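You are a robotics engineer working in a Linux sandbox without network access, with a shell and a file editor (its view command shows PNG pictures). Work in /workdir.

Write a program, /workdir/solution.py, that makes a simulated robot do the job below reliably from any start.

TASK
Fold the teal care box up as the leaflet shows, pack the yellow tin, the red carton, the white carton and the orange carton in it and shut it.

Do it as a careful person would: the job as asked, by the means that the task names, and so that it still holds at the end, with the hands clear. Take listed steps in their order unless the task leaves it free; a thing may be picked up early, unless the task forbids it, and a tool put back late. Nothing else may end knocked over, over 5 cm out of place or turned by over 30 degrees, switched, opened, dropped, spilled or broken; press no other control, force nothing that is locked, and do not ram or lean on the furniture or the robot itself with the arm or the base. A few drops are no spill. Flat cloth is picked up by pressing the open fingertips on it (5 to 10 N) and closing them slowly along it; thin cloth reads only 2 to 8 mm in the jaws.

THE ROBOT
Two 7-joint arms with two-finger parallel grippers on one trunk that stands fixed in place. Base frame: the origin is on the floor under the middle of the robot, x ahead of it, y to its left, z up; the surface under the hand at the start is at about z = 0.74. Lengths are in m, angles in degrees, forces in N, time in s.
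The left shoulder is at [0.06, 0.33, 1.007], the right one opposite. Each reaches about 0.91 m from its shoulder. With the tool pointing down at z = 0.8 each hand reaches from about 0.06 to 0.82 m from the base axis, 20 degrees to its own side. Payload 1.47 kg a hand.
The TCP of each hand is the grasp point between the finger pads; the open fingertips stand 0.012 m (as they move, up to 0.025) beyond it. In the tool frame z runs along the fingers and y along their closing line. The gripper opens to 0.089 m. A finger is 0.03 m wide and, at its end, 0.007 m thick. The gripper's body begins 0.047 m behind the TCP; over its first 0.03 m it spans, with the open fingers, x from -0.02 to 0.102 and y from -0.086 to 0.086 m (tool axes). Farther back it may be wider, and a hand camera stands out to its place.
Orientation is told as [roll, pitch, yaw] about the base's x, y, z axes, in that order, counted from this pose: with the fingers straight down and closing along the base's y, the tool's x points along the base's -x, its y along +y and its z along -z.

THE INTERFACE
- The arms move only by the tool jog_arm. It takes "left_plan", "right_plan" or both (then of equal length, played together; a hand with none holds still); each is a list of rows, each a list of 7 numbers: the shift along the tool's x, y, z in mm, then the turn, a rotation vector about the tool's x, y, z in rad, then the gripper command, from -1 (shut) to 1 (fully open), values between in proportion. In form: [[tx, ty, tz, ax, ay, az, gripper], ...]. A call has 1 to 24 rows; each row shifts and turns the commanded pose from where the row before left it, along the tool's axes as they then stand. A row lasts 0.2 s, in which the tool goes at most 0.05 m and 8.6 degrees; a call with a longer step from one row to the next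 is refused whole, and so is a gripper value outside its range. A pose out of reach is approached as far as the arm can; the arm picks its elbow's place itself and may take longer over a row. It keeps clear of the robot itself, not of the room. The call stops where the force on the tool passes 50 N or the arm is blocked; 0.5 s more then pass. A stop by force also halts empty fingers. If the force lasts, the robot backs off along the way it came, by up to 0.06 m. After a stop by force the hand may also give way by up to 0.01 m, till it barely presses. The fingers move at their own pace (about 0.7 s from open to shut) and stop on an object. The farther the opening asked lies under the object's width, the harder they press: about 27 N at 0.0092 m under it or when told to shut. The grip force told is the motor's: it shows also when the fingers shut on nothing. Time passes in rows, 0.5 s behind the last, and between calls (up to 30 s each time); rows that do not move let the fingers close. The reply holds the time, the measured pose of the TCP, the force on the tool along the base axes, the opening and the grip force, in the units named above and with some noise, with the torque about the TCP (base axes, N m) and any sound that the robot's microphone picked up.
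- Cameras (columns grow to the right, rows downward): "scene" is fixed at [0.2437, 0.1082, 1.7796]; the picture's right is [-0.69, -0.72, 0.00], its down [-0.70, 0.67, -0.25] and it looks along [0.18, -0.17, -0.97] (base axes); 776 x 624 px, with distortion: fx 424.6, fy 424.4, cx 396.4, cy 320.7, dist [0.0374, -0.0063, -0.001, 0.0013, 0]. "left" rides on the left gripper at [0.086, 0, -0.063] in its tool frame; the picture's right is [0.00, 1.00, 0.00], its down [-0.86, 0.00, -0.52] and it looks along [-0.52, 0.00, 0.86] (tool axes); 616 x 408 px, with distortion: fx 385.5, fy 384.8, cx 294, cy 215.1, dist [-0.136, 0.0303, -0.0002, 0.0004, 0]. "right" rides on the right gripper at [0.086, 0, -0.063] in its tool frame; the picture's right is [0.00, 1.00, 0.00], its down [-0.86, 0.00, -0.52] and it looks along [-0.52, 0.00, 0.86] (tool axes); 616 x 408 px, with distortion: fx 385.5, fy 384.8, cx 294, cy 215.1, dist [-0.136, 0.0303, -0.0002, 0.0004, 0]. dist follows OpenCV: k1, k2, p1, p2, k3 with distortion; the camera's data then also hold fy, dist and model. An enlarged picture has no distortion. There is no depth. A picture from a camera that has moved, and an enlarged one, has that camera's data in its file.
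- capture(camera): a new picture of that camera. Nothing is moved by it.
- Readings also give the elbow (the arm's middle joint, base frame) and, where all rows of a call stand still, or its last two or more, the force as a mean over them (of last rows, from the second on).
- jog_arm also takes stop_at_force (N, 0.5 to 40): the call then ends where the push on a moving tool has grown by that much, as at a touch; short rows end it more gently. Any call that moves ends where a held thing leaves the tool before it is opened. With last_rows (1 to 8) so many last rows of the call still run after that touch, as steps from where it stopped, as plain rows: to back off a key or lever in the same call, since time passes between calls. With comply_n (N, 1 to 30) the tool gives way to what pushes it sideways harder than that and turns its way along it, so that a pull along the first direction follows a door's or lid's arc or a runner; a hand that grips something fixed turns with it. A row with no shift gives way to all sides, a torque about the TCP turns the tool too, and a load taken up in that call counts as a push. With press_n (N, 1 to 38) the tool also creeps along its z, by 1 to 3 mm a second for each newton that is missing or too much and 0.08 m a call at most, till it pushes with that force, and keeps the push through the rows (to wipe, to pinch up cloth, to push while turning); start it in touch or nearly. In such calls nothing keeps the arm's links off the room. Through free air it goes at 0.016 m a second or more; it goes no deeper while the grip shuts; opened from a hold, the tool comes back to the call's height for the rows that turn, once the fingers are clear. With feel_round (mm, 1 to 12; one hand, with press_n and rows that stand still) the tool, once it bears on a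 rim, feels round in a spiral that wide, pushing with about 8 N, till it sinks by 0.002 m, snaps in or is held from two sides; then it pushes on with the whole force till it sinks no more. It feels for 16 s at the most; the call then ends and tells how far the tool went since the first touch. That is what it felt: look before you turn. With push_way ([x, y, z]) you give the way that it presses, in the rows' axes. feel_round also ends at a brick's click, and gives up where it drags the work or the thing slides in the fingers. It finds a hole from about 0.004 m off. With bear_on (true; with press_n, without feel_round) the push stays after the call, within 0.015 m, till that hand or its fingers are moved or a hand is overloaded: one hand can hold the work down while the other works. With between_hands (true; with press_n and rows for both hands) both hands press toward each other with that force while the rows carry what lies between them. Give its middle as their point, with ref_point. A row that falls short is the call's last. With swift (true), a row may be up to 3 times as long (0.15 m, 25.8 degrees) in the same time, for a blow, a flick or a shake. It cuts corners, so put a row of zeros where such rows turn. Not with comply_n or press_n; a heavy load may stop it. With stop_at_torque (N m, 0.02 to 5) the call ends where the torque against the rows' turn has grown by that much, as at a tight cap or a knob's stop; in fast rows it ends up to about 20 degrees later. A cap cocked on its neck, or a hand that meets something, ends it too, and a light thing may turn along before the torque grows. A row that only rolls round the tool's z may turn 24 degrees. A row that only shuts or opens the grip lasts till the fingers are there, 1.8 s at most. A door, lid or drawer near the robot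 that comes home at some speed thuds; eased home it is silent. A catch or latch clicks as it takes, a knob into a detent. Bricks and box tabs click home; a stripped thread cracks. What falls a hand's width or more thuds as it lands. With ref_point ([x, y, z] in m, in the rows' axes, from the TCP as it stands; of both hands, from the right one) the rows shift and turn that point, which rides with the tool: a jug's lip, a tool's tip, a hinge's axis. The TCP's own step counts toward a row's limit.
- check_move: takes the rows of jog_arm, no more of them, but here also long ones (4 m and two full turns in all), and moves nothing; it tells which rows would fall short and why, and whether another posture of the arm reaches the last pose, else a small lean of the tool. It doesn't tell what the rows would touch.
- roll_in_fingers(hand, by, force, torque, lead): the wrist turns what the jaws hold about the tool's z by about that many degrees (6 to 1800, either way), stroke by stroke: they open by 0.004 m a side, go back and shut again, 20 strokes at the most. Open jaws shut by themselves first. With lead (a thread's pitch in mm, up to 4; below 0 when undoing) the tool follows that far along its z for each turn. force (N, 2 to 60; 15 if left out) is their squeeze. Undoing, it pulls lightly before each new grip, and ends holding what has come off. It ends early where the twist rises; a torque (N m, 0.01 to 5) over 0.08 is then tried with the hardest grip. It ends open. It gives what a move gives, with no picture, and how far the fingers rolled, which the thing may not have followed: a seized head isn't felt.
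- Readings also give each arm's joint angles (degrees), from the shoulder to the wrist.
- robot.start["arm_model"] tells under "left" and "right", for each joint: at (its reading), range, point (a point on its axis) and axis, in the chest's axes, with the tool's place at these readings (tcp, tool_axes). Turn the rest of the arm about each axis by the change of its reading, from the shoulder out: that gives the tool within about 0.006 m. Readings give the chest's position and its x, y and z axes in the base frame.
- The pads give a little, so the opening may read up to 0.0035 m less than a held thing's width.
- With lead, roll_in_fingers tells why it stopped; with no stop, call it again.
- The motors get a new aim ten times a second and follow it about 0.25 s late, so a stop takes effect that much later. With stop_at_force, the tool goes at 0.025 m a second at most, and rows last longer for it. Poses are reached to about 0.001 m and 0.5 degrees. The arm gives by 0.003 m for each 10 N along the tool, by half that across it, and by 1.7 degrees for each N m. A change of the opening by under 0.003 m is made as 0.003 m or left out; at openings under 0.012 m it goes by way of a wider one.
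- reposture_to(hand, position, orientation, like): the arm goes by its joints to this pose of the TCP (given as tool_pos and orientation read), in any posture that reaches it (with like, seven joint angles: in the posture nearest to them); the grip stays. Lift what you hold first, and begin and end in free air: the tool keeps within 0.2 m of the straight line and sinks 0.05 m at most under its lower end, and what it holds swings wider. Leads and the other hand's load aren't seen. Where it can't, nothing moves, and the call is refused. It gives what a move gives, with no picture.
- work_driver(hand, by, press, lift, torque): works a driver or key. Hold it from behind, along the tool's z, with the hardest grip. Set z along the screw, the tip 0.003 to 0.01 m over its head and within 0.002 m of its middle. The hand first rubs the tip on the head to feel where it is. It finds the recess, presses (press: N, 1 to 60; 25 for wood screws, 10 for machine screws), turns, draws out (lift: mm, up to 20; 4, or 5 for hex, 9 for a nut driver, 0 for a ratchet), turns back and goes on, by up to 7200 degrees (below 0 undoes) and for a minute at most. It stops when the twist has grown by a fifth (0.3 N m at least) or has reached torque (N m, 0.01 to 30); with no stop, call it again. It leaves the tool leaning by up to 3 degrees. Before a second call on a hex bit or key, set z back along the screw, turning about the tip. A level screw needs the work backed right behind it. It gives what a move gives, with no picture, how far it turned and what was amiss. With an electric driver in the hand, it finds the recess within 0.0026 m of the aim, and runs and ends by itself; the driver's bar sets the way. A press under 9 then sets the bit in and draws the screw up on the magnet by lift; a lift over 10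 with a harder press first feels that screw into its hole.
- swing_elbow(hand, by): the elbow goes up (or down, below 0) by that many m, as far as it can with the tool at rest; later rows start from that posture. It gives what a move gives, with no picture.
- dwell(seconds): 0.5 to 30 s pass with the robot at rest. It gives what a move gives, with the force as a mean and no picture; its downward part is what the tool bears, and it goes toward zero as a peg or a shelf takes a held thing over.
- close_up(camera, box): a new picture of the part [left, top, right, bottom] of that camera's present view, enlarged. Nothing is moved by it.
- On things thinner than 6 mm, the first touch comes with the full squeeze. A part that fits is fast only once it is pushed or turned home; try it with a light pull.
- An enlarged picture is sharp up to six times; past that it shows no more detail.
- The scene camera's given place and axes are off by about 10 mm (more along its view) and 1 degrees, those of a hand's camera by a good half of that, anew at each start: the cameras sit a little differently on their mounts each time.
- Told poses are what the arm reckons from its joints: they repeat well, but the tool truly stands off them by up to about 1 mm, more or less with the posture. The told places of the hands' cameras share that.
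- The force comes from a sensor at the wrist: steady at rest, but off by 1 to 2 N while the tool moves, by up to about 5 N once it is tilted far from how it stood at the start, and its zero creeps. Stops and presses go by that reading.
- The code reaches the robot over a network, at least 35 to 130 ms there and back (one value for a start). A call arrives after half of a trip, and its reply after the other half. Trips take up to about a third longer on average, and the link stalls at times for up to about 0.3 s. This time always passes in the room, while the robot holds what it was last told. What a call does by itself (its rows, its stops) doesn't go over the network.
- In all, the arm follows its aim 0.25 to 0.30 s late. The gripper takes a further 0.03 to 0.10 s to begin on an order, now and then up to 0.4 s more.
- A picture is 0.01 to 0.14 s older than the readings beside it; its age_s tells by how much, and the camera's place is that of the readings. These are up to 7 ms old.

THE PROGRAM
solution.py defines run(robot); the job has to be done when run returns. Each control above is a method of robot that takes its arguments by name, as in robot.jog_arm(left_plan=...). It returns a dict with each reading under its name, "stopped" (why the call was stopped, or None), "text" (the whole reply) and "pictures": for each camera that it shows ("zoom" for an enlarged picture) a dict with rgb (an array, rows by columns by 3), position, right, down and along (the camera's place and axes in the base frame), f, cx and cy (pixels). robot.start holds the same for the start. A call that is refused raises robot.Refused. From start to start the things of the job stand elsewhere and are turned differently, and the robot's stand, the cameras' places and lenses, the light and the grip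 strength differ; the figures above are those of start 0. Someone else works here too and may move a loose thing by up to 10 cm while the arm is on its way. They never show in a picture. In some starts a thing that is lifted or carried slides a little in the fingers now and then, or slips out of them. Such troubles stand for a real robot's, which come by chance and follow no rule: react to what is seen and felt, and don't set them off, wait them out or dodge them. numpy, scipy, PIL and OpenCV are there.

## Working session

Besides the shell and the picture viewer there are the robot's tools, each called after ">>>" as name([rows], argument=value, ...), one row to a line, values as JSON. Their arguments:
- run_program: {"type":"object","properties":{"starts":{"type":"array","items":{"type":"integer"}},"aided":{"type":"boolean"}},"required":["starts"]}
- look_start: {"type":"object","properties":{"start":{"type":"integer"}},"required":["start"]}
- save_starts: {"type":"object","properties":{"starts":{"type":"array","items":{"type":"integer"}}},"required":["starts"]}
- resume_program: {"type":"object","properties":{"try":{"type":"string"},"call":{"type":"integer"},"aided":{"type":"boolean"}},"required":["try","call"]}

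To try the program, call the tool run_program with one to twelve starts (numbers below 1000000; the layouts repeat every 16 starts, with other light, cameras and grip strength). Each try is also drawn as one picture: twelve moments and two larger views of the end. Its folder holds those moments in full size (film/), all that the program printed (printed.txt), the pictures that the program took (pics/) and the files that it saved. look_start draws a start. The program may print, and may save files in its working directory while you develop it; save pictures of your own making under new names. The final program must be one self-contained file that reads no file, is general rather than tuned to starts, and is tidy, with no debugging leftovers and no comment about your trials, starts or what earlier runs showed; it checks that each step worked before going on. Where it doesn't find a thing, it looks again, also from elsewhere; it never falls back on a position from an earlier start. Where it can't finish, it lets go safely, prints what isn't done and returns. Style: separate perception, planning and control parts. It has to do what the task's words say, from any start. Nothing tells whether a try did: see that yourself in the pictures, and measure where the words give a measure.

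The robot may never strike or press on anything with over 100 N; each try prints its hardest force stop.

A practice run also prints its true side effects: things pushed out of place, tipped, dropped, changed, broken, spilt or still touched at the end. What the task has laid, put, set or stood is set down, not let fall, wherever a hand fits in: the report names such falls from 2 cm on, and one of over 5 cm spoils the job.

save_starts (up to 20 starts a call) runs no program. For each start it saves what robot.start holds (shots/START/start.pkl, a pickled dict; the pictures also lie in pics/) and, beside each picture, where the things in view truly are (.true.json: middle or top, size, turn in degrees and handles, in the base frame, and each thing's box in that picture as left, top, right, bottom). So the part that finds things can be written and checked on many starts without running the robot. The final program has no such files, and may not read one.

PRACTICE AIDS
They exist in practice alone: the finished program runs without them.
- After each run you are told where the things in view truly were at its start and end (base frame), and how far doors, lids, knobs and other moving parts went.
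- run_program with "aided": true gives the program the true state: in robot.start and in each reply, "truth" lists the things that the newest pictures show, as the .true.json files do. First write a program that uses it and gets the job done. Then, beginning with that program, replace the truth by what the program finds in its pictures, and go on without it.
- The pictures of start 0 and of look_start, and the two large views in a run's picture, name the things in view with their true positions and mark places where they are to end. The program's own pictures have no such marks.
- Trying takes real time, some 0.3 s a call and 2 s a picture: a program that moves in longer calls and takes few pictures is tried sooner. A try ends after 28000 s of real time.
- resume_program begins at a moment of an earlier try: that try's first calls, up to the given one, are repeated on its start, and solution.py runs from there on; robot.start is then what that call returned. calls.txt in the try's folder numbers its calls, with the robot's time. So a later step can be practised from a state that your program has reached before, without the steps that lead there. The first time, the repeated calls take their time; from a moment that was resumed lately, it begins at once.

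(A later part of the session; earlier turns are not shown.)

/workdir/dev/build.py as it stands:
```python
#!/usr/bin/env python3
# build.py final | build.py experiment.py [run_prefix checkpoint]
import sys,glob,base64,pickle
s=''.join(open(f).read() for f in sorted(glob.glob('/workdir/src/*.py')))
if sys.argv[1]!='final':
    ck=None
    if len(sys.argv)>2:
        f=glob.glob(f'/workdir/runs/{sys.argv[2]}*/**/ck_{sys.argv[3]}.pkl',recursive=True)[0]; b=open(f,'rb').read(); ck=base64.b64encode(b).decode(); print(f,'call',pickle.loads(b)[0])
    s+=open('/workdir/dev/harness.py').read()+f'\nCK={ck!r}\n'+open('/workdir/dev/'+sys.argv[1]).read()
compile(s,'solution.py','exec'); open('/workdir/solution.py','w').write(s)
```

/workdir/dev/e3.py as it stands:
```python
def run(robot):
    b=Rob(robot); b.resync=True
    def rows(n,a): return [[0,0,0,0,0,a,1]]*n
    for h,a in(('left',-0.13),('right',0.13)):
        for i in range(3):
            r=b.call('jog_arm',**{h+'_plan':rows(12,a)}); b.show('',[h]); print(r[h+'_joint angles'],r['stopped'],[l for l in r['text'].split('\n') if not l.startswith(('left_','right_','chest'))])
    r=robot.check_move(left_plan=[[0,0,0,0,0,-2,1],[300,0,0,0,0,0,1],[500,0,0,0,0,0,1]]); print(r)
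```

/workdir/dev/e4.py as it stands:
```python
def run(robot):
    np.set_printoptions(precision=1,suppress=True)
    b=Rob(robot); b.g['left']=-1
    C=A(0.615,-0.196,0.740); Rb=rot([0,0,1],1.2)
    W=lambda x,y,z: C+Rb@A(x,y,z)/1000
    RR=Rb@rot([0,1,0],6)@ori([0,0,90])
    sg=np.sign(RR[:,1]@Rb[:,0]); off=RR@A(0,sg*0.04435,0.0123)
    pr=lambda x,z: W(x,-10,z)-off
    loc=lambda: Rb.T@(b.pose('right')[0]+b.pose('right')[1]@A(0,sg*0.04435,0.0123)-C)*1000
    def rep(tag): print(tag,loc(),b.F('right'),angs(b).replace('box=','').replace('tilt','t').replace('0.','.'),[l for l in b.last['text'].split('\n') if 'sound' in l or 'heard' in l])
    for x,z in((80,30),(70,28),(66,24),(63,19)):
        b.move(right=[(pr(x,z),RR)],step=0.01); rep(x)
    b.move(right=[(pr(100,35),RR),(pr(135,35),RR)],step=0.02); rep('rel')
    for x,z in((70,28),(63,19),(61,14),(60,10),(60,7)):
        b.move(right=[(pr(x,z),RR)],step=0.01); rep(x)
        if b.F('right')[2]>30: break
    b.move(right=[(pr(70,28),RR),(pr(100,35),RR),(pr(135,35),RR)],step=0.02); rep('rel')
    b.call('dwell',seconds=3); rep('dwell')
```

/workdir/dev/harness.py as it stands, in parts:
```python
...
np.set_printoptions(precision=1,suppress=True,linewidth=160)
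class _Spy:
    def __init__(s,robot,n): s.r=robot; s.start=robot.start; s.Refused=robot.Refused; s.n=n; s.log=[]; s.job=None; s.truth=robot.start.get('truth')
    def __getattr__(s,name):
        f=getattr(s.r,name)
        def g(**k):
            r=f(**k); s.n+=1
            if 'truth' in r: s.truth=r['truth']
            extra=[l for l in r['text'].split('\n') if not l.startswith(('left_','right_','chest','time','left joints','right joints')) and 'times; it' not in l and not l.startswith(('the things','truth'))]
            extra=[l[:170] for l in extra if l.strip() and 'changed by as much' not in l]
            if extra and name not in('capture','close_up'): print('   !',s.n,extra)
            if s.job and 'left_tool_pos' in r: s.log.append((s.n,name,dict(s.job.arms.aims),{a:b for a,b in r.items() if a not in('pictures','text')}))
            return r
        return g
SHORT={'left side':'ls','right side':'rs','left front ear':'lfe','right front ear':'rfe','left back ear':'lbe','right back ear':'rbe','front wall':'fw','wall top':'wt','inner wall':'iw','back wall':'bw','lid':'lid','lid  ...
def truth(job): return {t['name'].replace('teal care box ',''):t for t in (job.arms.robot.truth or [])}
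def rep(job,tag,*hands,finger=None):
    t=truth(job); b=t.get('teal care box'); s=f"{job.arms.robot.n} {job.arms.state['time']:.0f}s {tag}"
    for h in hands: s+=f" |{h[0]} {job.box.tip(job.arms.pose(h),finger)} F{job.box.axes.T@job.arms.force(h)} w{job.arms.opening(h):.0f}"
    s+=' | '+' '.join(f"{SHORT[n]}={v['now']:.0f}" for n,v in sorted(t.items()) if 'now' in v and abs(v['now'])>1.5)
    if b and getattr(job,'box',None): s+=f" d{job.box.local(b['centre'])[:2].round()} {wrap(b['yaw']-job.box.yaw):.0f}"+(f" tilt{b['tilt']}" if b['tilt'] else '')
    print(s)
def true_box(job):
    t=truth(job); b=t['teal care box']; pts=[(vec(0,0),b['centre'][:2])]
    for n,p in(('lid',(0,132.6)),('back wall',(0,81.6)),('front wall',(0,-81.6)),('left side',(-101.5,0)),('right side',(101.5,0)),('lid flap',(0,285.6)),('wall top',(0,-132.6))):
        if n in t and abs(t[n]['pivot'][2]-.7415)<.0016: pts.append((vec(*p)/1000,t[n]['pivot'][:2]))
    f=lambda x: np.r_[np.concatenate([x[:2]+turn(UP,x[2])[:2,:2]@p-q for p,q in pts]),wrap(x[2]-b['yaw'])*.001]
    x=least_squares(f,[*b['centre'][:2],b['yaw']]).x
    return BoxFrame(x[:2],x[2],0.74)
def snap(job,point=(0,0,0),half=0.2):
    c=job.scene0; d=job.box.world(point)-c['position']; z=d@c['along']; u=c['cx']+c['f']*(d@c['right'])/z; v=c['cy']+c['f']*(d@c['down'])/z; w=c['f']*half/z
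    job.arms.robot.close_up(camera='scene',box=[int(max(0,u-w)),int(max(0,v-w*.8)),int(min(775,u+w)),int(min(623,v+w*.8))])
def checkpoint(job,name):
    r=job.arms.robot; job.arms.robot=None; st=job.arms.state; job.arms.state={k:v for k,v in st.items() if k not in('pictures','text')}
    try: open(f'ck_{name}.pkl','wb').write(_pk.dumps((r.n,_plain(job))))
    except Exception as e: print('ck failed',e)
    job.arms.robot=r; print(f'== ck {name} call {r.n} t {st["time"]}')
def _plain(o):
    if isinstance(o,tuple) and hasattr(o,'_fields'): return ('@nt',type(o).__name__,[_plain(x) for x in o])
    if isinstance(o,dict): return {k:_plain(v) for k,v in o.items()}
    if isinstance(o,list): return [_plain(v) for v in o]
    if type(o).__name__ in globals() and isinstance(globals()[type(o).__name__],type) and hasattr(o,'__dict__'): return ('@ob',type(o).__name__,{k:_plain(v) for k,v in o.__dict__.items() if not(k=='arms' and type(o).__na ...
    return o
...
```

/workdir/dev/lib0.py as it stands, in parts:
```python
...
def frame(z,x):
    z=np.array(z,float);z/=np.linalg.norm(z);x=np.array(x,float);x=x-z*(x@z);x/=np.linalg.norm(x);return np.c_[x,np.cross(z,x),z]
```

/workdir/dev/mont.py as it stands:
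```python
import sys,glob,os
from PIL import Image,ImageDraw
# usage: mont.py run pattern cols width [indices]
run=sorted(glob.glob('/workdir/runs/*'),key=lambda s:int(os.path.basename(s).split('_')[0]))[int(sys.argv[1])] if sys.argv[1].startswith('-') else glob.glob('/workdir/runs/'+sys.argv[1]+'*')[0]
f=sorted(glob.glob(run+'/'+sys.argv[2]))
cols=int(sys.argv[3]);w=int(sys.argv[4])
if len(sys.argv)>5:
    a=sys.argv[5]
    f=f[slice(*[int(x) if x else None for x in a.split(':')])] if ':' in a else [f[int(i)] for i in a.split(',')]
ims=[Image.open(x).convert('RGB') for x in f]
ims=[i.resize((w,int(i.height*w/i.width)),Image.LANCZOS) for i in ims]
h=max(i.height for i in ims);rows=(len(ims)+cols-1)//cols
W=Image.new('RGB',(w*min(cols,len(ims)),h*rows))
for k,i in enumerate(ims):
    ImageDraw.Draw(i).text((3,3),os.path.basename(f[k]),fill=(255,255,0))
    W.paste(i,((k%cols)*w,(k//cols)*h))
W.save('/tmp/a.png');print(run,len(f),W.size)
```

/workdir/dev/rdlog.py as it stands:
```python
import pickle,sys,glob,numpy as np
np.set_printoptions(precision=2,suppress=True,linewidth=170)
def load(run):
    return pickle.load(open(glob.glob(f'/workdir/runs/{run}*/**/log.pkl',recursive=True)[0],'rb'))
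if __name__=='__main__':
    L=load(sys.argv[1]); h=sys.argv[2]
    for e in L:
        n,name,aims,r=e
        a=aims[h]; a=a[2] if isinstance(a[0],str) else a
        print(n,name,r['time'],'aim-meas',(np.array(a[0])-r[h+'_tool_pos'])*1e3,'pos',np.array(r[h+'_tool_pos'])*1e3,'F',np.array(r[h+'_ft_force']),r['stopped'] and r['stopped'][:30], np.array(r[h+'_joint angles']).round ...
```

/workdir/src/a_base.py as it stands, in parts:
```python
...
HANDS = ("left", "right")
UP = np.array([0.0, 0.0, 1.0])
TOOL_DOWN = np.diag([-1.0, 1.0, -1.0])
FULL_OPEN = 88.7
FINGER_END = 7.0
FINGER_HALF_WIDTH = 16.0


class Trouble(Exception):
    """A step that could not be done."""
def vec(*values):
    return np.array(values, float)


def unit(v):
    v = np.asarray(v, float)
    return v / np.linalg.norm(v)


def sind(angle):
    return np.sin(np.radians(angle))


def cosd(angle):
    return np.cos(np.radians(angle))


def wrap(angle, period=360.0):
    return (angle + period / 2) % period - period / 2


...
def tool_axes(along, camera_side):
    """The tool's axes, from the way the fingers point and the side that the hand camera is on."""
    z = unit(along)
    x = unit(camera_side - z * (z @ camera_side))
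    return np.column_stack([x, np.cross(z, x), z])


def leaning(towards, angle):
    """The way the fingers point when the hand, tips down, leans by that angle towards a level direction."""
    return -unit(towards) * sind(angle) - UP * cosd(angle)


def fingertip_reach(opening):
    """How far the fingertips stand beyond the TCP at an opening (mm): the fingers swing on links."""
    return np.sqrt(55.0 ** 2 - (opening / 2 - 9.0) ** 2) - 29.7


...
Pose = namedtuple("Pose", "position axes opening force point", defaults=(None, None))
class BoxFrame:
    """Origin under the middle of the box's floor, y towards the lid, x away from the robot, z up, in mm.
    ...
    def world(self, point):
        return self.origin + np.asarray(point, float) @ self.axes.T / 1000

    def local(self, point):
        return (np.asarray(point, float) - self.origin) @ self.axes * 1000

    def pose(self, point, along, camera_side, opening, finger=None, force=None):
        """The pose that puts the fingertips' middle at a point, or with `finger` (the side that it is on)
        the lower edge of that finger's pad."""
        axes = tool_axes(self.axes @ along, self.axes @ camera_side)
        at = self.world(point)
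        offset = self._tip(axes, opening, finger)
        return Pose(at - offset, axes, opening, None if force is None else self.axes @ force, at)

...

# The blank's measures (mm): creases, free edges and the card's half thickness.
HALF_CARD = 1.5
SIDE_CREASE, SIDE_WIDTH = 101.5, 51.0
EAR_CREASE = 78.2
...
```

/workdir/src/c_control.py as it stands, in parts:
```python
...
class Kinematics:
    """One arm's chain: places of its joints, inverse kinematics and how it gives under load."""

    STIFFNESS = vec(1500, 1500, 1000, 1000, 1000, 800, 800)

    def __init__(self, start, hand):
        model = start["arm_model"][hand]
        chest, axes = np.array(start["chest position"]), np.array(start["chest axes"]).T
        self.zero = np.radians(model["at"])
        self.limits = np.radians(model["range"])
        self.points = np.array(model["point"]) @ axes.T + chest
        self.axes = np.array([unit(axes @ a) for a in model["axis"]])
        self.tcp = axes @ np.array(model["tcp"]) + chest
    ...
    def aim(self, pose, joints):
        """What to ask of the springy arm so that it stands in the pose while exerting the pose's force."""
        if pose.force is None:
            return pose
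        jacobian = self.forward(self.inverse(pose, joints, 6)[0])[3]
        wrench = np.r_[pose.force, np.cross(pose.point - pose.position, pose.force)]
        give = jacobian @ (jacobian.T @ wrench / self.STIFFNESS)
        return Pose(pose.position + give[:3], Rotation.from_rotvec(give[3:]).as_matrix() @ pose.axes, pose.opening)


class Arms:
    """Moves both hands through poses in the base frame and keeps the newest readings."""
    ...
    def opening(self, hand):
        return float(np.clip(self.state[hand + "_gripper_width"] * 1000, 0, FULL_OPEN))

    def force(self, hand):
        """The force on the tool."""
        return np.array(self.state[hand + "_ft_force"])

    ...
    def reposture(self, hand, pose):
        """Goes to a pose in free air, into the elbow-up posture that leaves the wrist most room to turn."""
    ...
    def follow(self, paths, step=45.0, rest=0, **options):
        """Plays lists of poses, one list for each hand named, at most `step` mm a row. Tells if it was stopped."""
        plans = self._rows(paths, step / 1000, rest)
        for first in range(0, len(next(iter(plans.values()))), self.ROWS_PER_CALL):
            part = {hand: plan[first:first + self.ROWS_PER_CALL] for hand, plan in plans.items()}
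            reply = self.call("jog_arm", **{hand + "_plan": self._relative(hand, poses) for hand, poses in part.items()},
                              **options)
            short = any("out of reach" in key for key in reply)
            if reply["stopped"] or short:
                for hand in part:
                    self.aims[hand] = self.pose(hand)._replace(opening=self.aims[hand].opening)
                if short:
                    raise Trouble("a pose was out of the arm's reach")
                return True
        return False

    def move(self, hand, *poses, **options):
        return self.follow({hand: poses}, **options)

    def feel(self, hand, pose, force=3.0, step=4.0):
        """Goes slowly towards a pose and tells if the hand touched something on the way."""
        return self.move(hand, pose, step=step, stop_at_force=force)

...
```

```bash
cd /workdir
python3 - <<'E'
s=open('src/c_control.py').read()
s=s.replace("    STIFFNESS = vec(1500, 1500, 1000, 1000, 1000, 800, 800)\n","""    JOINT_STIFFNESS = vec(1000, 1050, 850, 850, 800, 650, 650)   # N m / rad
    TOOL_GIVE = vec(0.15, 0.15, 0.3) / 1000   # m / N
    TOOL_TWIST = np.radians(1.7)   # rad / (N m)
""")
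s=s.replace("""        give = jacobian @ (jacobian.T @ wrench / self.STIFFNESS)
""","""        give = jacobian @ (jacobian.T @ wrench / self.JOINT_STIFFNESS)
        give += np.r_[pose.axes @ (pose.force @ pose.axes * self.TOOL_GIVE), wrench[3:] * self.TOOL_TWIST]
""")
open('src/c_control.py','w').write(s)

s=open('src/a_base.py').read()
i=s.index("    def pose(self, point, along"); j=s.index("# The blank's measures")
s=s[:i].rstrip()+"\n\n\n"+s[j:]
s=s.replace('''FINGER_END = 7.0
FINGER_HALF_WIDTH = 16.0
''','').replace("UP = np.array([0.0, 0.0, 1.0])","X, Y, UP = np.eye(3)")
open('src/a_base.py','w').write(s)
E
cat > src/d_plan.py <<'E'

# ---------------------------------------------------------------------------------------------------------------
# Planning: paths of the fingers in the box's frame
# ---------------------------------------------------------------------------------------------------------------

class Fingers:
    """One way of holding the hand, and the fingertip that does the work.

    With `finger` (the side that it is on) the working point is the lower edge of that finger's pad; without, it is
    the middle between the tips.
    """

    HALF_WIDTH = 15.0
    PROFILE = [(0.0, 0.0), (4.0, 0.0), (7.0, 3.0), (13.0, 10.0)]   # (behind the pad, above the tip)

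    def __init__(self, along, camera_side, opening=0.0, finger=None):
        self.along, self.camera_side, self.opening, self.finger = along, camera_side, opening, finger
        wide, across, _ = tool_axes(along, camera_side).T
        backs = [across, -across] if finger is None else [across * np.sign(across @ finger)]
        self.offset = along * fingertip_reach(opening) + np.mean(backs, axis=0) * opening / 2
        self.corners = np.array([wide * w + back * b - along * h for w in (-self.HALF_WIDTH, self.HALF_WIDTH)
                                 for back in backs for b, h in self.PROFILE])

    def opened(self, opening):
        return Fingers(self.along, self.camera_side, opening, self.finger)

    def extent(self, way):
        """How far the fingertip stands out from its working point in a direction."""
        return (self.corners @ way).max()

    def at(self, box, point, force=None):
        return Pose(box.world(point - self.offset), tool_axes(box.axes @ self.along, box.axes @ self.camera_side),
                    self.opening, None if force is None else box.axes @ force, box.world(point))

    def point(self, box, pose):
        return box.local(pose.position) + self.offset


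class Fold:
    """A panel on its crease: `out` is the way that it lies unfolded, `up` the way that it stands at 90 degrees."""

    def __init__(self, crease, out, up, width, moment):
        self.crease, self.out, self.up, self.width = crease, out, up, width
        self.moment = moment   # N mm: what the crease resists with

    def radial(self, angle):
        return self.out * cosd(angle) + self.up * sind(angle)

    def onwards(self, angle):
        return self.radial(angle + 90)

    def outside(self, gap, height):
        """A point beyond the free edge of the panel as it lies flat, at a height over the table."""
        return self.crease + self.out * (self.width + gap) + UP * (height - HALF_CARD)

    def contact(self, fingers, angle, overlap):
        """Where the fingertip is when it reaches that far past the free edge and just touches the panel."""
        onwards = self.onwards(angle)
        if fingers.along @ onwards < 0 and fingers.along @ self.out < 0 and angle < 90:
            side = unit(self.onwards(0) - fingers.along * (fingers.along @ self.onwards(0)))
            edge = self.crease + self.radial(angle) * self.width - onwards * HALF_CARD
            return edge + fingers.along * overlap - side * fingers.extent(side)
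        return self.face(fingers, angle, self.width - overlap)

    def face(self, fingers, angle, radius):
        """Where the fingertip is when it touches the panel's outer face."""
        onwards = self.onwards(angle)
        return self.crease + self.radial(angle) * radius - onwards * (HALF_CARD + fingers.extent(onwards))

    def push(self, angle, radius):
        return self.onwards(angle) * self.moment / radius

    def prising(self, box, fingers, contact, angle, grip, shortening=0.0):
        """From a touch on the flat panel's edge: press on that edge, and take it up along its arc by friction."""
        hinge = contact - self.out * self.width
        path = [fingers.at(box, contact, -self.out * grip)] * 2
        for a in np.linspace(0, angle, 9)[1:]:
            bent = min(1.0, a / 20)
            path.append(fingers.at(box, hinge + self.radial(a) * (self.width - shortening * min(1.0, a / angle * 1.5) ** 2),
                                   -self.radial(a) * grip + self.push(a, self.width) * bent))
        return path

    def folding(self, box, fingers, first, last, overlap, grip=0.0):
        """Takes the panel along its arc, the fingertip first under its edge and then on its outer face."""
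        return [fingers.at(box, self.contact(fingers, a, overlap),
                           self.push(a, self.width - overlap) * min(1.0, (a - first) / 25)
                           - self.radial(a) * grip * max(0.0, 1 - a / 60))
                for a in arc(first, last)]

    def angle_at(self, fingers, point):
        """The panel's angle when its outer face lies against the fingertip."""
        arms = point + fingers.corners - self.crease
        reach, height = arms @ self.out, arms @ self.up
        return (np.degrees(np.arctan2(height, reach) + np.arcsin(HALF_CARD / np.hypot(reach, height)))).max()


def arc(first, last, step=9.0):
    return np.linspace(first, last, int(np.ceil(abs(last - first) / step)) + 1)


def flat_fold(x, y, out, width, moment=190.0):
    return Fold(vec(x, y, HALF_CARD), out, UP, width, moment)


def outer_pad(fold, camera_side):
    """The open gripper with its outer finger's pad towards a panel's edge; the lean keeps the other finger clear."""
    return Fingers(leaning(fold.out, 3.5), camera_side, FULL_OPEN, fold.out)
E
cat > src/e_job.py <<'E'

# ---------------------------------------------------------------------------------------------------------------
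# The job
# ---------------------------------------------------------------------------------------------------------------

class Job:
    def __init__(self, robot):
        self.arms = Arms(robot)
        self.box = None

    @property
    def lid_hand(self):
        return "left" if self.box.side > 0 else "right"

    @property
    def front_hand(self):
        return "right" if self.box.side > 0 else "left"

    def own_side(self, hand):
        return Y if hand == self.lid_hand else -Y

    def tip_height(self, pose):
        """The height (mm) of the lower fingertip over the table."""
        return (self.box.local(pose.position)[2] + pose.axes[2, 2] * fingertip_reach(pose.opening)
                - abs(pose.axes[2, 1]) * pose.opening / 2)

    def raised(self, pose, height):
        """The pose, unloaded, with the fingertips at least at that height."""
        rise = max(0.0, height - self.tip_height(pose))
        return Pose(pose.position + UP * rise / 1000, pose.axes, pose.opening)

    def route(self, hand, pose, height=75.0):
        """Up, across and down to a pose."""
        path = [self.raised(p, height) for p in (self.arms.aims[hand], pose) if self.tip_height(p) < height - 5]
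        return path + [pose]

    def travel(self, hand, pose, height=75.0):
        return self.arms.move(hand, *self.route(hand, pose, height))

    def tip(self, hand, fingers):
        return fingers.point(self.box, self.arms.pose(hand))

    def resistance(self, hand, way):
        """How hard the hand pushes in a direction of the box's frame."""
        return -self.arms.force(hand) @ self.box.axes @ way

    def holder(self, hand, lean=30.0):
        return Fingers(leaning(self.own_side(hand), lean), X)

    def hold(self, hand, x, y, press, height=75.0):
        """Holds the card down on the table, leaning to the hand's own side to leave room for the other."""
        fingers = self.holder(hand)
        spot = vec(x, y, 2 * HALF_CARD + fingers.extent(-UP) - 0.6)
        self.travel(hand, fingers.at(self.box, spot + UP * 4), height)
        self.arms.move(hand, fingers.at(self.box, spot), fingers.at(self.box, spot, -UP * press), step=6)
        if self.resistance(hand, -UP) < press / 2:
            raise Trouble("found nothing to hold down")

    def let_go(self, hand, height=75.0):
        here = self.arms.pose(hand)._replace(opening=self.arms.aims[hand].opening)
        self.arms.move(hand, here, self.raised(here, self.tip_height(here) + 3), self.raised(here, height))

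    def prise(self, hand, fold, fingers, angle, grip, shortening=0.0):
        """Lifts a panel that lies flat on the table far enough for it to keep a bend. Tells if the edge stayed on."""
        box, arms = self.box, self.arms
        self.travel(hand, fingers.at(box, fold.outside(6, 4)))
        if not arms.feel(hand, fingers.at(box, fold.outside(6, -5))):
            raise Trouble("did not feel the table")
        height = self.tip(hand, fingers)[2] + 0.2
        if not arms.feel(hand, fingers.at(box, fold.outside(-6, height)), force=2.5):
            return False
        contact = self.tip(hand, fingers)
        contact[2] = height
        arms.move(hand, *fold.prising(box, fingers, contact, angle, grip, shortening))
        return self.resistance(hand, fold.onwards(angle)) > 0.3 * fold.moment / fold.width

    def fold_side(self, hand, fold, overhangs, most):
        box, arms = self.box, self.arms
        fingers = outer_pad(fold, self.own_side(hand))
        if overhangs:
            self.travel(hand, fingers.at(box, fold.outside(6, -10)))
            first = 0
        else:
            if not self.prise(hand, fold, fingers, 45, 10):
                raise Trouble("prise")
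            arms.move(hand, fingers.at(box, fold.outside(6, 36)), fingers.at(box, fold.outside(6, 4)))
            first = 18
        arms.move(hand, *fold.folding(box, fingers, first, most, 12, 6))
        self.angle = fold.angle_at(fingers, self.tip(hand, fingers))
        arms.move(hand, *[fingers.at(box, fold.contact(fingers, a, 12)) for a in arc(most - 15, 70, 20)])

    def fold_ear(self, hand, x, y):
        box, arms = self.box, self.arms
        fold = Fold(vec(x * SIDE_CREASE, y * EAR_CREASE, 22), y * Y, -x * X, 59, 60)
        fingers = Fingers(leaning(unit(self.own_side(hand) * 0.5 - X), 10), self.own_side(hand))
        self.travel(hand, fingers.at(box, fold.face(fingers, -40, 36)))
        arms.move(hand, *[fingers.at(box, fold.face(fingers, a, 36), fold.push(a, 36) * (a > 0)) for a in arc(-30, 150, 15)])
        arms.move(hand, *[fingers.at(box, fold.face(fingers, a, 36)) for a in arc(130, 70, 20)])
E
python3 - <<'E'
s=open('/workdir/dev/harness.py').read()
i=s.index('class _Spy'); j=s.index('SHORT=')
s=s[:i]+'''import sys as _sys
_LOG=open('log.txt','w')
def say(*a): print(*a,file=_LOG,flush=True)
class _Spy:
    def __init__(s,robot,n): s.r=robot; s.start=robot.start; s.Refused=robot.Refused; s.n=n; s.log=[]; s.job=None; s.truth=robot.start.get('truth')
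    def __getattr__(s,name):
        f=getattr(s.r,name)
        def g(**k):
            r=f(**k); s.n+=name!='check_move'
            if 'truth' in r: s.truth=r['truth']
            extra=[l for l in r['text'].split('\\n') if not l.startswith(('left_','right_','chest','time','left joints','right joints')) and 'times; it' not in l and not l.startswith(('the things','truth'))]
            extra=[l[:170] for l in extra if l.strip() and 'changed by as much' not in l]
            if s.job and 'left_tool_pos' in r and name not in('capture','close_up'):
                s.job.arms.state.update(r); fr=_sys._getframe(1); names=[]
                while fr:
                    if fr.f_code.co_name not in('call','follow','move','experiment','run','travel','<module>') and isinstance(fr.f_locals.get('self'),(Job,Arms)): names.append(fr.f_code.co_name)
                    fr=fr.f_back
                rep(s.job,'<'.join(names[:2])+('!' if r['stopped'] else ''),*[h for h in HANDS if h+'_plan' in k or k.get('hand')==h])
                s.log.append((s.n,name,dict(s.job.arms.aims),{a:b for a,b in r.items() if a not in('pictures','text')}))
            if extra and name not in('capture','close_up'): say('   !',extra)
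            return r
        return g
'''+s[j:]
i=s.index('def rep('); j=s.index('def true_box')
s=s[:i]+'''_last={}
def _f(v,n=1): return '['+' '.join(f'{x:.{n}f}' for x in v)+']'
def rep(job,tag,*hands):
    t=truth(job); b=t.get('teal care box'); s=f"{job.arms.robot.n} {job.arms.state['time']:.0f}s {tag}"
    if job.box:
        for h in hands:
            p=job.arms.pose(h); s+=f" |{'L' if h==job.lid_hand else 'F'} {_f(job.box.local(p.position+p.axes[:,2]*fingertip_reach(p.opening)/1000))} F{_f(job.box.axes.T@job.arms.force(h))} w{job.arms.opening(h):.0f}"
    s+=' |'
    for n,v in sorted(t.items()):
        if 'now' in v and abs(v['now']-_last.get(n,0))>1.2: s+=f" {SHORT[n]}={v['now']:.0f}"; _last[n]=v['now']
    if b and job.box:
        d=f" d{_f(job.box.local(b['centre'])[:2],0)} {wrap(b['yaw']-job.box.yaw):.0f}".replace('-0','0')+(f" tilt{b['tilt']}" if b['tilt'] else '')
        if d!=_last.get('d'): s+=d; _last['d']=d
    say(s)
'''+s[j:]
s=s.replace("print(f'== ck {name} call {r.n} t {st[\"time\"]}')","say(f'== ck {name} call {r.n} t {st[\"time\"]}')")
s=s.replace("    if isinstance(o,list): return [_plain(v) for v in o]\n","    if isinstance(o,list): return [_plain(v) for v in o]\n")
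open('/workdir/dev/harness.py','w').write(s)
E
cat > dev/x3.py <<'E'
def experiment(job):
    a=job.arms; job.box=true_box(job); B=job.box; F,L=job.front_hand,job.lid_hand
    for h,sg in(('left',1),('right',-1)): a.reposture(h,Pose(vec(.45,.3*sg,1.02),tool_axes(-UP,vec(0,sg,0)),88.7))
    T=BoxFrame((0.455+0.115,-0.13),0,0.74)
    fg={h:job.holder(h,15) for h in HANDS}; pt={F:vec(-30,-30,3.4),L:vec(-30,200,3.4)}
    a.follow({h:[fg[h].at(B,pt[h]+UP*80),fg[h].at(B,pt[h]+UP*4)] for h in HANDS})
    a.follow({h:[fg[h].at(B,pt[h]),fg[h].at(B,pt[h],-UP*8)] for h in HANDS},step=6)
    job.box=T
    a.follow({h:[fg[h].at(T,pt[h],-UP*8)] for h in HANDS},step=15)
    a.follow({h:[fg[h].at(T,pt[h]+UP*2),fg[h].at(T,pt[h]+UP*60)] for h in HANDS})
    job.box=B=true_box(job); say(B.origin*1000,B.yaw)
    a.move(F,Fingers(-UP,-Y,88.7).at(B,vec(50,-100,100)))
    job.hold(L,0,62,25)
    checkpoint(job,'held')
    for x in(1,-1):
        job.fold_side(F,flat_fold(x*SIDE_CREASE,-25,x*X,SIDE_WIDTH),x<0,150); say('angle',job.angle); rep(job,'L',L)
    checkpoint(job,'sides'); job.box=B=true_box(job)
    for x in(-1,1): job.fold_ear(F,x,-1)
    job.hold(F,0,-45,12); job.let_go(L)
    for x in(-1,1): job.fold_ear(L,x,1)
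    job.hold(L,0,62,18); job.let_go(F)
    checkpoint(job,'ears'); snap(job)
E
python3 dev/build.py x3.py
```

```text
(no output)
```

>>> run_program(starts=[3], aided=true)

```text
start 3: the program ran to its end; ended at 31 s after 13 calls; force stops 0; side effects: care box is still touched; picture: runs/012_start3/film.png
truly, at the start (base frame, m): teal care box middle [0.612, -0.19, 0.741], turned 3.0 degrees; yellow tin middle [0.72, 0.224, 0.75], turned 55.0 degrees; teal care box inside top [0.612, -0.188, 0.743], turned 3.0 degrees; red carton middle [0.524, 0.265, 0.75], turned 102.0 degrees; white carton middle [0.505, -0.397, 0.749], turned 117.0 degrees; orange carton middle [0.712, -0.453, 0.75], turned 111.0 degrees; teal care box left front ear middle [0.49, -0.304, 0.741], turned to -0.0 degrees (shut 90.0, open 0.0); teal care box inner wall middle [0.62, -0.354, 0.741], turned to -0.0 degrees (shut 90.0, open 0.0); teal care box wall top middle [0.619, -0.326, 0.741], turned to -0.0 degrees (shut 90.0, open 0.0); teal care box front wall middle [0.617, -0.297, 0.741], turned to -0.0 degrees (shut 90.0, open 0.0); teal care box left lid wing middle [0.485, 0.017, 0.741], turned to 0.0 degrees (shut 90.0, open 0.0); teal care box lid flap middle [0.597, 0.116, 0.741], turned to 0.0 degrees (shut 90.0, open 0.0); teal care box left side middle [0.485, -0.196, 0.741], turned to 0.0 degrees (shut 90.0, open 0.0); teal care box lid middle [0.602, 0.019, 0.741], turned to 0.0 degrees (shut 90.0, open 0.0); teal care box left back ear middle [0.48, -0.09, 0.741], turned to 0.0 degrees (shut 90.0, open 0.0); teal care box right front ear middle [0.744, -0.291, 0.741], turned to -0.0 degrees (shut 90.0, open 0.0)
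truly, at the end (base frame, m): teal care box middle [0.579, -0.142, 0.741], turned 0.0 degrees; yellow tin middle [0.72, 0.224, 0.75], turned 55.0 degrees; teal care box inside top [0.579, -0.14, 0.743], turned 0.0 degrees; red carton middle [0.524, 0.265, 0.75], turned 102.0 degrees; white carton middle [0.505, -0.397, 0.749], turned 117.0 degrees; orange carton middle [0.712, -0.453, 0.75], turned 111.0 degrees; teal care box back wall middle [0.578, -0.034, 0.741], turned to 0.0 degrees (shut 90.0, open 0.0); teal care box right side middle [0.706, -0.141, 0.742], turned to 1.0 degrees (shut 90.0, open 0.0); teal care box right front ear middle [0.706, -0.248, 0.742], turned to 0.1 degrees (shut 90.0, open 0.0); teal care box right back ear middle [0.705, -0.034, 0.742], turned to 0.2 degrees (shut 90.0, open 0.0); teal care box front wall middle [0.579, -0.249, 0.742], turned to 0.1 degrees (shut 90.0, open 0.0); teal care box lid middle [0.577, 0.068, 0.741], turned to -0.0 degrees (shut 90.0, open 0.0); teal care box left back ear middle [0.451, -0.036, 0.742], turned to 0.1 degrees (shut 90.0, open 0.0); teal care box wall top middle [0.58, -0.278, 0.742], turned to 0.0 degrees (shut 90.0, open 0.0); teal care box left side middle [0.452, -0.142, 0.742], turned to 0.2 degrees (shut 90.0, open 0.0); teal care box inner wall middle [0.58, -0.306, 0.742], turned to -0.0 degrees (shut 90.0, open 0.0)
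truly, parts that move: teal care box left front ear turns from 90 (shut) to 0 (open) degrees: -0 at the start, -0 to -0 on the way, 0 at the end; teal care box inner wall turns from 90 (shut) to 0 (open) degrees: -0 at the start, -0 to -0 on the way, -0 at the end; teal care box wall top turns from 90 (shut) to 0 (open) degrees: -0 at the start, -0 to -0 on the way, 0 at the end; teal care box front wall turns from 90 (shut) to 0 (open) degrees: -0 at the start, -0 to 0.1 on the way, 0.1 at the end; teal care box left lid wing turns from 90 (shut) to 0 (open) degrees: 0 at the start, 0 to 0.3 on the way, 0.3 at the end; teal care box lid flap turns from 90 (shut) to 0 (open) degrees: 0 at the start, 0 to 0.2 on the way, 0.2 at the end; teal care box left side turns from 90 (shut) to 0 (open) degrees: 0 at the start, 0 to 0.2 on the way, 0.2 at the end; teal care box lid turns from 90 (shut) to 0 (open) degrees: 0 at the start, -0.1 to 0 on the way, -0 at the end
Traceback (most recent call last):
  File "solution.py", line 537, in run
    try: experiment(job)
         ~~~~~~~~~~^^^^^
  File "solution.py", line 557, in experiment
    job.fold_side(F,flat_fold(x*SIDE_CREASE,-25,x*X,SIDE_WIDTH),x<0,150); say('angle',job.angle); rep(job,'L',L)
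    ~~~~~~~~~~~~~^^^^^^^^^^^^^^^^^^^^^^^^^^^^^^^^^^^^^^^^^^^^^^^^^^^^^^^
  File "solution.py", line 446, in fold_side
    raise Trouble("prise")
<run_path>.Trouble: prise
```

```bash
cd /workdir; cat > dev/l <<'E'
#!/bin/bash
d=$(ls -d /workdir/runs/* | tail -${2:-1} | head -1); echo $d; cat $(find $d -name log.txt) | tail -n +${1:-1}
E
chmod +x dev/l; dev/l
```

```text
/workdir/runs/012_start3
1 6s reposture |L [-138.5 497.4 267.3] F[0.1 0.3 0.1] w89 | d[0 0] 0
2 9s reposture |F [-167.6 -102.1 267.9] F[0.2 -0.1 0.1] w89 |
3 12s  |L [-30.4 200.3 7.1] F[0.6 0.4 0.3] w0 |F [-30.2 -30.5 7.2] F[-0.3 0.0 -0.1] w0 |
4 14s  |L [-29.8 200.4 3.1] F[0.6 1.6 8.3] w0 |F [-29.7 -30.2 2.9] F[1.4 -0.6 6.1] w0 |
5 15s  |L [-29.6 198.0 3.3] F[1.6 -1.9 7.2] w0 |F [-28.5 -32.5 3.1] F[0.5 -3.3 8.5] w0 | d[16 -13] 1
6 17s  |L [-30.1 200.2 63.3] F[0.1 0.4 0.1] w0 |F [-30.2 -30.5 63.6] F[0.0 0.0 0.0] w0 | d[15 -12] 1
[ 584.6 -141.9  740. ] 1.3236494212990522
7 20s  |F [50.5 -99.8 100.5] F[0.5 -0.0 0.2] w89 | d[0 0] 0
8 22s hold |L [-0.4 62.1 8.4] F[0.7 0.6 0.2] w0 |
9 23s hold |L [-0.0 61.9 3.3] F[0.9 1.4 25.0] w0 |
== ck held call 9 t 23.3
10 25s prise<fold_side |F [114.1 -25.1 7.5] F[0.0 0.1 0.4] w89 |
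11 26s feel<prise! |F [114.4 -24.5 2.5] F[-0.2 0.0 0.4] w89 |
12 28s feel<prise! |F [107.5 -25.3 2.7] F[0.0 0.0 0.3] w89 | d[-1 -1] 0
13 30s prise<fold_side |F [86.5 -24.6 31.3] F[-0.1 0.0 0.0] w89 | d[-6 0] -1
```

```bash
cd /workdir; python3 dev/rdlog.py 012 left | tail -6 | cut -c1-130; python3 dev/rdlog.py 012 right | tail -4 | cut -c1-130; python3 dev/mont.py 012 'film/*.png' 2 776 9,11; grep -n "def \|press\|hold" dev/e3.py dev/e4.py | head -30; cat runs/008_start3/printed.txt | head -40 | cut -c1-220
```

```text
8 jog_arm 21.7 aim-meas [ 0.37 -0.12  0.07] pos [582.5 -67.5 769.6] F [0.7 0.6 0.2] None [15. 44. 21. 97. 26. 28.  8.]
9 jog_arm 23.3 aim-meas [ -7.41   3.76 -20.37] pos [582.8 -67.7 764.6] F [ 0.9  1.4 25. ] None [15. 45. 21. 97. 26. 27.  8.]
10 jog_arm 25.0 aim-meas [ -7.41   3.76 -20.37] pos [582.8 -67.7 764.6] F [-0.2  2.4 25.6] None [15. 45. 20. 97. 26. 27.  8.]
11 jog_arm 26.4 aim-meas [ -7.51   3.76 -21.87] pos [582.9 -67.7 766.1] F [-0.7  1.8  3.2] stopped in row 3 (right hand): [15. 45.
12 jog_arm 27.8 aim-meas [ -7.51   4.16 -22.07] pos [582.9 -68.1 766.3] F [-0.1  0.4  1. ] stopped in row 4 (right hand): [15. 45.
13 jog_arm 30.5 aim-meas [ -7.81   3.76 -22.17] pos [583.2 -67.7 766.4] F [0.5 1.2 0.9] None [15. 45. 20. 97. 26. 27.  8.]
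10 jog_arm 25.0 aim-meas [ 0.12  0.08 -0.78] pos [ 700.  -164.3  759.9] F [0.  0.1 0.4] None [ 26.  57. -19.  67.  18.  62.  94.]
11 jog_arm 26.4 aim-meas [-0.18 -0.52 -4.78] pos [ 700.3 -163.7  754.9] F [-0.2  0.   0.4] stopped in row 3 (right hand): [ 26.  5
12 jog_arm 27.8 aim-meas [-5.28  0.2   0.  ] pos [ 693.4 -164.7  755.1] F [0.  0.  0.3] stopped in row 4 (right hand): [ 26.  56. 
13 jog_arm 30.5 aim-meas [-0.58  0.07  0.21] pos [ 672.7 -164.5  783.7] F [-0.1  0.   0. ] None [ 28.  50. -19.  76.  18.  62.  94
/workdir/runs/012_start3 2 (1552, 485)
dev/e3.py:1:def run(robot):
dev/e3.py:3:    def rows(n,a): return [[0,0,0,0,0,a,1]]*n
dev/e4.py:1:def run(robot):
dev/e4.py:2:    np.set_printoptions(precision=1,suppress=True)
dev/e4.py:10:    def rep(tag): print(tag,loc(),b.F('right'),angs(b).replace('box=','').replace('tilt','t').replace('0.','.'),[l for l in b.last['text'].split('\n') if 'sound' in l or 'heard' in l])
start [152.4 -19.3   1.2] [ 3.  -0.7 -0.5] [-10.8   8.2  31.8] rs=1 [.615, -.193, .741] 3.0 t0
press [151.3 -21.1   4.9] [11.2 -0.8 -0.1] [-9.9  7.  31.5] rs=5 [.614, -.194, .741] 2.0 t0
6 [150.2 -21.7   9.5] [12.1 -1.9 -0.7] [-9.8  6.7 31.3] rs=10 [.614, -.194, .741] 2.0 t0
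12 [148.5 -22.2  14.4] [12.  -1.6 -0.6] [-9.8  6.7 31.3] rs=16 [.614, -.194, .741] 2.0 t0
18 [146.4 -22.4  20.1] [10.4 -2.1 -0.1] [-9.8  6.3 31.3] rs=23 [.614, -.194, .741] 2.0 t0
24 [143.3 -22.1  26.8] [ 9.4 -1.7  1. ] [-9.5  5.8 31. ] rs=30 [.614, -.194, .741] 2.0 t0
32 [138.2 -21.9  33.3] [ 8.9 -1.9  2. ] [-9.4  5.9 30.9] rs=39 [.614, -.194, .741] 2.0 t0
40 [125.7 -18.3  33.6] [ 0.  -0.1  0. ] [-8.8  5.3 30.5] rs=17 [.614, -.194, .741] 2.0 t0
rel [164.4 -20.    4.8] [ 0.1 -0.1 -0.3] [-8.5  5.1 30.5] rs=17 [.614, -.195, .741] 2.0 t0
150 [150.  -20.9   4. ] [0.1 0.  0. ] [-8.6  4.9 31.4] rs=17 [.615, -.195, .741] 2.0 t0
140 [144.3 -20.8  15.6] [6.7 0.7 1.6] [-8.3  4.7 31.2] rs=31 [.615, -.195, .741] 2.0 t0
SHORT {'right': array([ 0., -0.,  0.])} ['time: 42.1', "right joints allow a turn about the tool's z of: [90.0, -290.0]"]
130 [136.8 -20.8  25.7] [9.7 0.4 3.7] [-8.2  4.5 31.1] rs=45 [.615, -.195, .741] 2.0 t0
120 [123.9 -20.8  29.6] [ 5.4 -0.2  2.2] [-8.1  4.3 31. ] rs=63 [.615, -.195, .741] 2.0 t0
112 [114.1 -20.4  30.3] [4.  0.5 1.2] [-8.2  4.6 31.3] rs=74 [.615, -.195, .741] 2.0 t0
106 [108.4 -20.3  30.1] [3.5 0.3 1.5] [-7.6  4.1 30.7] rs=81 [.615, -.195, .741] 2.0 t0
103 [105.7 -20.   30. ] [ 5.2 -0.1  0.7] [-8.3  4.6 31.1] rs=84 [.615, -.195, .741] 2.0 t0
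rel90 [144.2 -20.2  27.4] [-0.1  0.3  0.2] [-7.7  4.2 30.7] rs=41 [.615, -.195, .741] 2.0 t0
103 [104.6 -20.2  29.2] [4.8 0.6 0.5] [-6.8  3.6 30.2] rs=86 [.615, -.195, .741] 2.0 t0
95 [ 97.  -19.8  29.4] [ 5.   0.8 -0.6] [-7.3  3.8 30.4] rs=101 [.615, -.195, .741] 2.0 t0
88 [ 89.6 -20.1  28.9] [ 5.   0.8 -0.2] [-7.2  3.6 30.4] rs=114 [.615, -.195, .741] 2.0 t0
rel [145.4 -20.5  27.7] [0.2 0.  0.4] [-7.4  3.9 30.7] rs=56 [.615, -.195, .741] 2.0 t0
88 [ 89.5 -20.5  28.5] [ 4.9  0.6 -0.4] [-6.9  3.6 31.5] rs=115 [.615, -.195, .741] 2.0 t0
78 [ 79.4 -20.6  28.9] [ 3.9 -0.2  0.9] [-7.1  3.4 31.5] rs=129 [.615, -.195, .741] 1.0 t0
68 [ 71.1 -20.2  31.1] [6.  0.4 1.9] [-7.   3.5 31.4] rbe=-2 rfe=-2 rs=136 [.615, -.195, .741] 1.0 t0
rel [145.5 -20.3  28. ] [ 0.2  0.  -0.1] [-6.9  3.5 31.4] rbe=-1 rfe=-1 rs=68 [.615, -.195, .741] 1.0 t0
dwell [144.9 -20.4  27.4] [ 0.  -0.1  0. ] [-6.2  3.1 30.9] rbe=-1 rfe=-1 rs=68 [.615, -.196, .741] 1.0 t0
```

View /tmp/a.png

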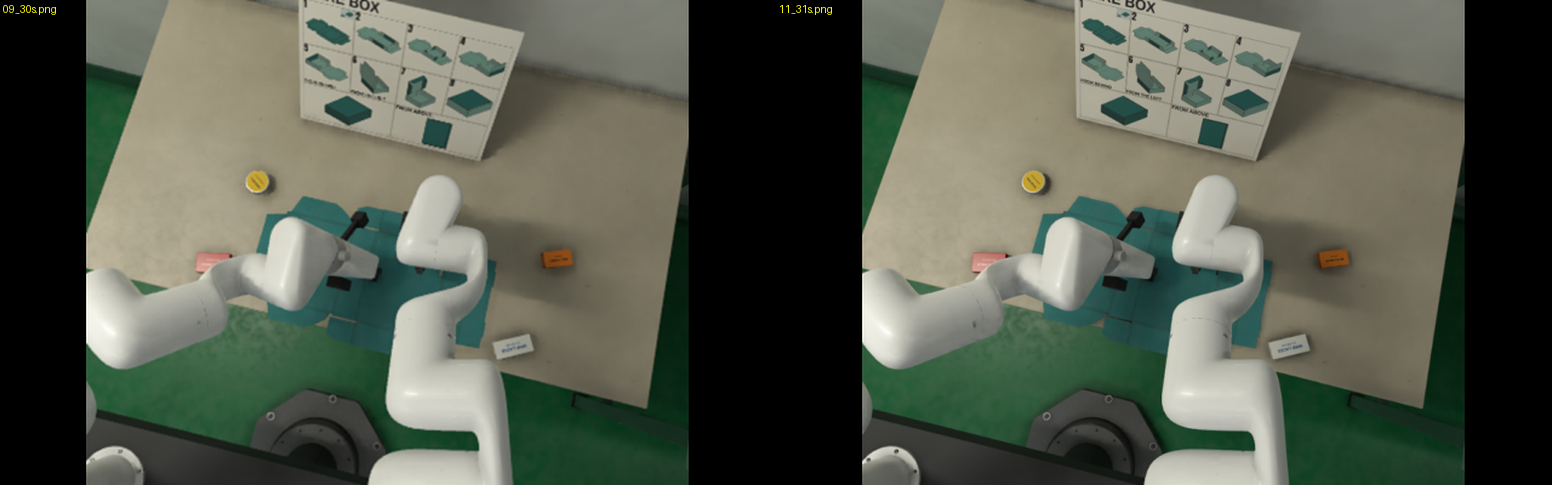

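```bash
cd /workdir
python3 - <<'E'
s=open('src/c_control.py').read()
s=s.replace("                for hand in part:\n                    self.aims","                for hand in HANDS if reply[\"stopped\"] else part:\n                    self.aims")
open('src/c_control.py','w').write(s)
s=open('src/e_job.py').read()
i=s.index("        self.travel(hand, fingers.at(box, fold.outside(6, 4)))"); j=s.index("        arms.move(hand, *fold.prising")
s=s[:i]+'''        self.travel(hand, fingers.at(box, fold.outside(6, 4)))
        arms.move(hand, fingers.at(box, fold.outside(6, -0.5), -UP * 3), step=6)
        height = self.tip(hand, fingers)[2]
        for gap in (0, -3, -6, None):
            if gap is None:
                return False
            arms.move(hand, fingers.at(box, fold.outside(gap, height), -UP * 2 - fold.out * grip), step=5)
            if self.resistance(hand, -fold.out) > grip / 2:
                break
        contact = self.tip(hand, fingers)
'''+s[j:]
open('src/e_job.py','w').write(s)
s=open('src/d_plan.py').read()
s=s.replace("path = [fingers.at(box, contact, -self.out * grip)] * 2","path = [fingers.at(box, contact, -self.out * grip)]")
open('src/d_plan.py','w').write(s)
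E
cat > dev/x4.py <<'E'
def experiment(job):
    a=job.arms; B=job.box; F,L=job.front_hand,job.lid_hand
    fg=Fingers(-UP,-Y)
    job.travel(F,fg.at(B,vec(0,-70,6))); a.move(F,fg.at(B,vec(0,-70,2.5),-UP*6),step=6)
    a.move(F,fg.at(B,vec(0,-60,2.5),-UP*6),step=2); a.move(F,fg.at(B,vec(0,-50,2.5),-UP*6),step=2); job.let_go(F)
    for x in(1,-1):
        job.fold_side(F,flat_fold(x*SIDE_CREASE,-25,x*X,SIDE_WIDTH),x<0,150); say('angle',job.angle); rep(job,'L',L)
    checkpoint(job,'sides'); job.box=B=true_box(job)
    for x in(-1,1): job.fold_ear(F,x,-1)
    job.hold(F,0,-45,12); job.let_go(L)
    for x in(-1,1): job.fold_ear(L,x,1)
    job.hold(L,0,62,18); job.let_go(F)
    checkpoint(job,'ears'); snap(job)
E
python3 dev/build.py x4.py 012 held
```

```text
/workdir/runs/012_start3/ck_held.pkl call 9
```

>>> resume_program(try="012_start3", call=9, aided=true)

```text
start 3: the program ran to its end; ended at 94 s after 34 calls; force stops 4, the hardest at 55 N; side effects: care box is still touched; picture: runs/013_start3/film.png
truly, at the start (base frame, m): teal care box middle [0.612, -0.19, 0.741], turned 3.0 degrees; yellow tin middle [0.72, 0.224, 0.75], turned 55.0 degrees; teal care box inside top [0.612, -0.188, 0.743], turned 3.0 degrees; red carton middle [0.524, 0.265, 0.75], turned 102.0 degrees; white carton middle [0.505, -0.397, 0.749], turned 117.0 degrees; orange carton middle [0.712, -0.453, 0.75], turned 111.0 degrees; teal care box left front ear middle [0.49, -0.304, 0.741], turned to -0.0 degrees (shut 90.0, open 0.0); teal care box inner wall middle [0.62, -0.354, 0.741], turned to -0.0 degrees (shut 90.0, open 0.0); teal care box wall top middle [0.619, -0.326, 0.741], turned to -0.0 degrees (shut 90.0, open 0.0); teal care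 box front wall middle [0.617, -0.297, 0.741], turned to -0.0 degrees (shut 90.0, open 0.0); teal care box left lid wing middle [0.485, 0.017, 0.741], turned to 0.0 degrees (shut 90.0, open 0.0); teal care box lid flap middle [0.597, 0.116, 0.741], turned to 0.0 degrees (shut 90.0, open 0.0); teal care box left side middle [0.485, -0.196, 0.741], turned to 0.0 degrees (shut 90.0, open 0.0); teal care box lid middle [0.602, 0.019, 0.741], turned to 0.0 degrees (shut 90.0, open 0.0); teal care box left back ear middle [0.48, -0.09, 0.741], turned to 0.0 degrees (shut 90.0, open 0.0); teal care box right front ear middle [0.744, -0.291, 0.741], turned to -0.0 degrees (shut 90.0, open 0.0)
truly, at the end (base frame, m): teal care box middle [0.61, -0.133, 0.741], turned -15.0 degrees; yellow tin middle [0.72, 0.224, 0.75], turned 55.0 degrees; teal care box inside top [0.611, -0.131, 0.743], turned -15.0 degrees; red carton middle [0.524, 0.265, 0.75], turned 102.0 degrees; white carton middle [0.505, -0.397, 0.749], turned 117.0 degrees; orange carton middle [0.712, -0.453, 0.75], turned 111.0 degrees; teal care box back wall middle [0.638, -0.029, 0.741], turned to 0.1 degrees (shut 90.0, open 0.0); teal care box left back ear middle [0.531, -0.001, 0.765], turned to -1.9 degrees (shut 90.0, open 0.0); teal care box left side middle [0.504, -0.104, 0.766], turned to 71.1 degrees (shut 90.0, open 0.0); teal care box front wall middle [0.582, -0.237, 0.742], turned to 0.0 degrees (shut 90.0, open 0.0); teal care box left front ear middle [0.506, -0.197, 0.774], turned to 68.7 degrees (shut 90.0, open 0.0); teal care box wall top middle [0.575, -0.264, 0.742], turned to 1.0 degrees (shut 90.0, open 0.0); teal care box inner wall middle [0.567, -0.292, 0.742], turned to 1.0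 degrees (shut 90.0, open 0.0); teal care box right front ear middle [0.686, -0.265, 0.767], turned to 7.1 degrees (shut 90.0, open 0.0); teal care box right side middle [0.717, -0.162, 0.765], turned to 68.8 degrees (shut 90.0, open 0.0); teal care box lid middle [0.665, 0.069, 0.742], turned to -0.1 degrees (shut 90.0, open 0.0)
truly, parts that move: teal care box left front ear turns from 90 (shut) to 0 (open) degrees: -0 at the start, -11.9 to 137.2 on the way, 68.7 at the end; teal care box inner wall turns from 90 (shut) to 0 (open) degrees: -0 at the start, -0 to 1.3 on the way, 1 at the end; teal care box wall top turns from 90 (shut) to 0 (open) degrees: -0 at the start, -0 to 1.2 on the way, 1 at the end; teal care box front wall turns from 90 (shut) to 0 (open) degrees: -0 at the start, -0 to 0.1 on the way, 0 at the end; teal care box left lid wing turns from 90 (shut) to 0 (open) degrees: 0 at the start, 0 to 0.3 on the way, 0.3 at the end; teal care box lid flap turns from 90 (shut) to 0 (open) degrees: 0 at the start, 0 to 0.2 on the way, 0.2 at the end; teal care box left side turns from 90 (shut) to 0 (open) degrees: 0 at the start, 0 to 141.4 on the way, 71.1 at the end; teal care box lid turns from 90 (shut) to 0 (open) degrees: 0 at the start, -0.4 to 0 on the way, -0.1 at the end
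```

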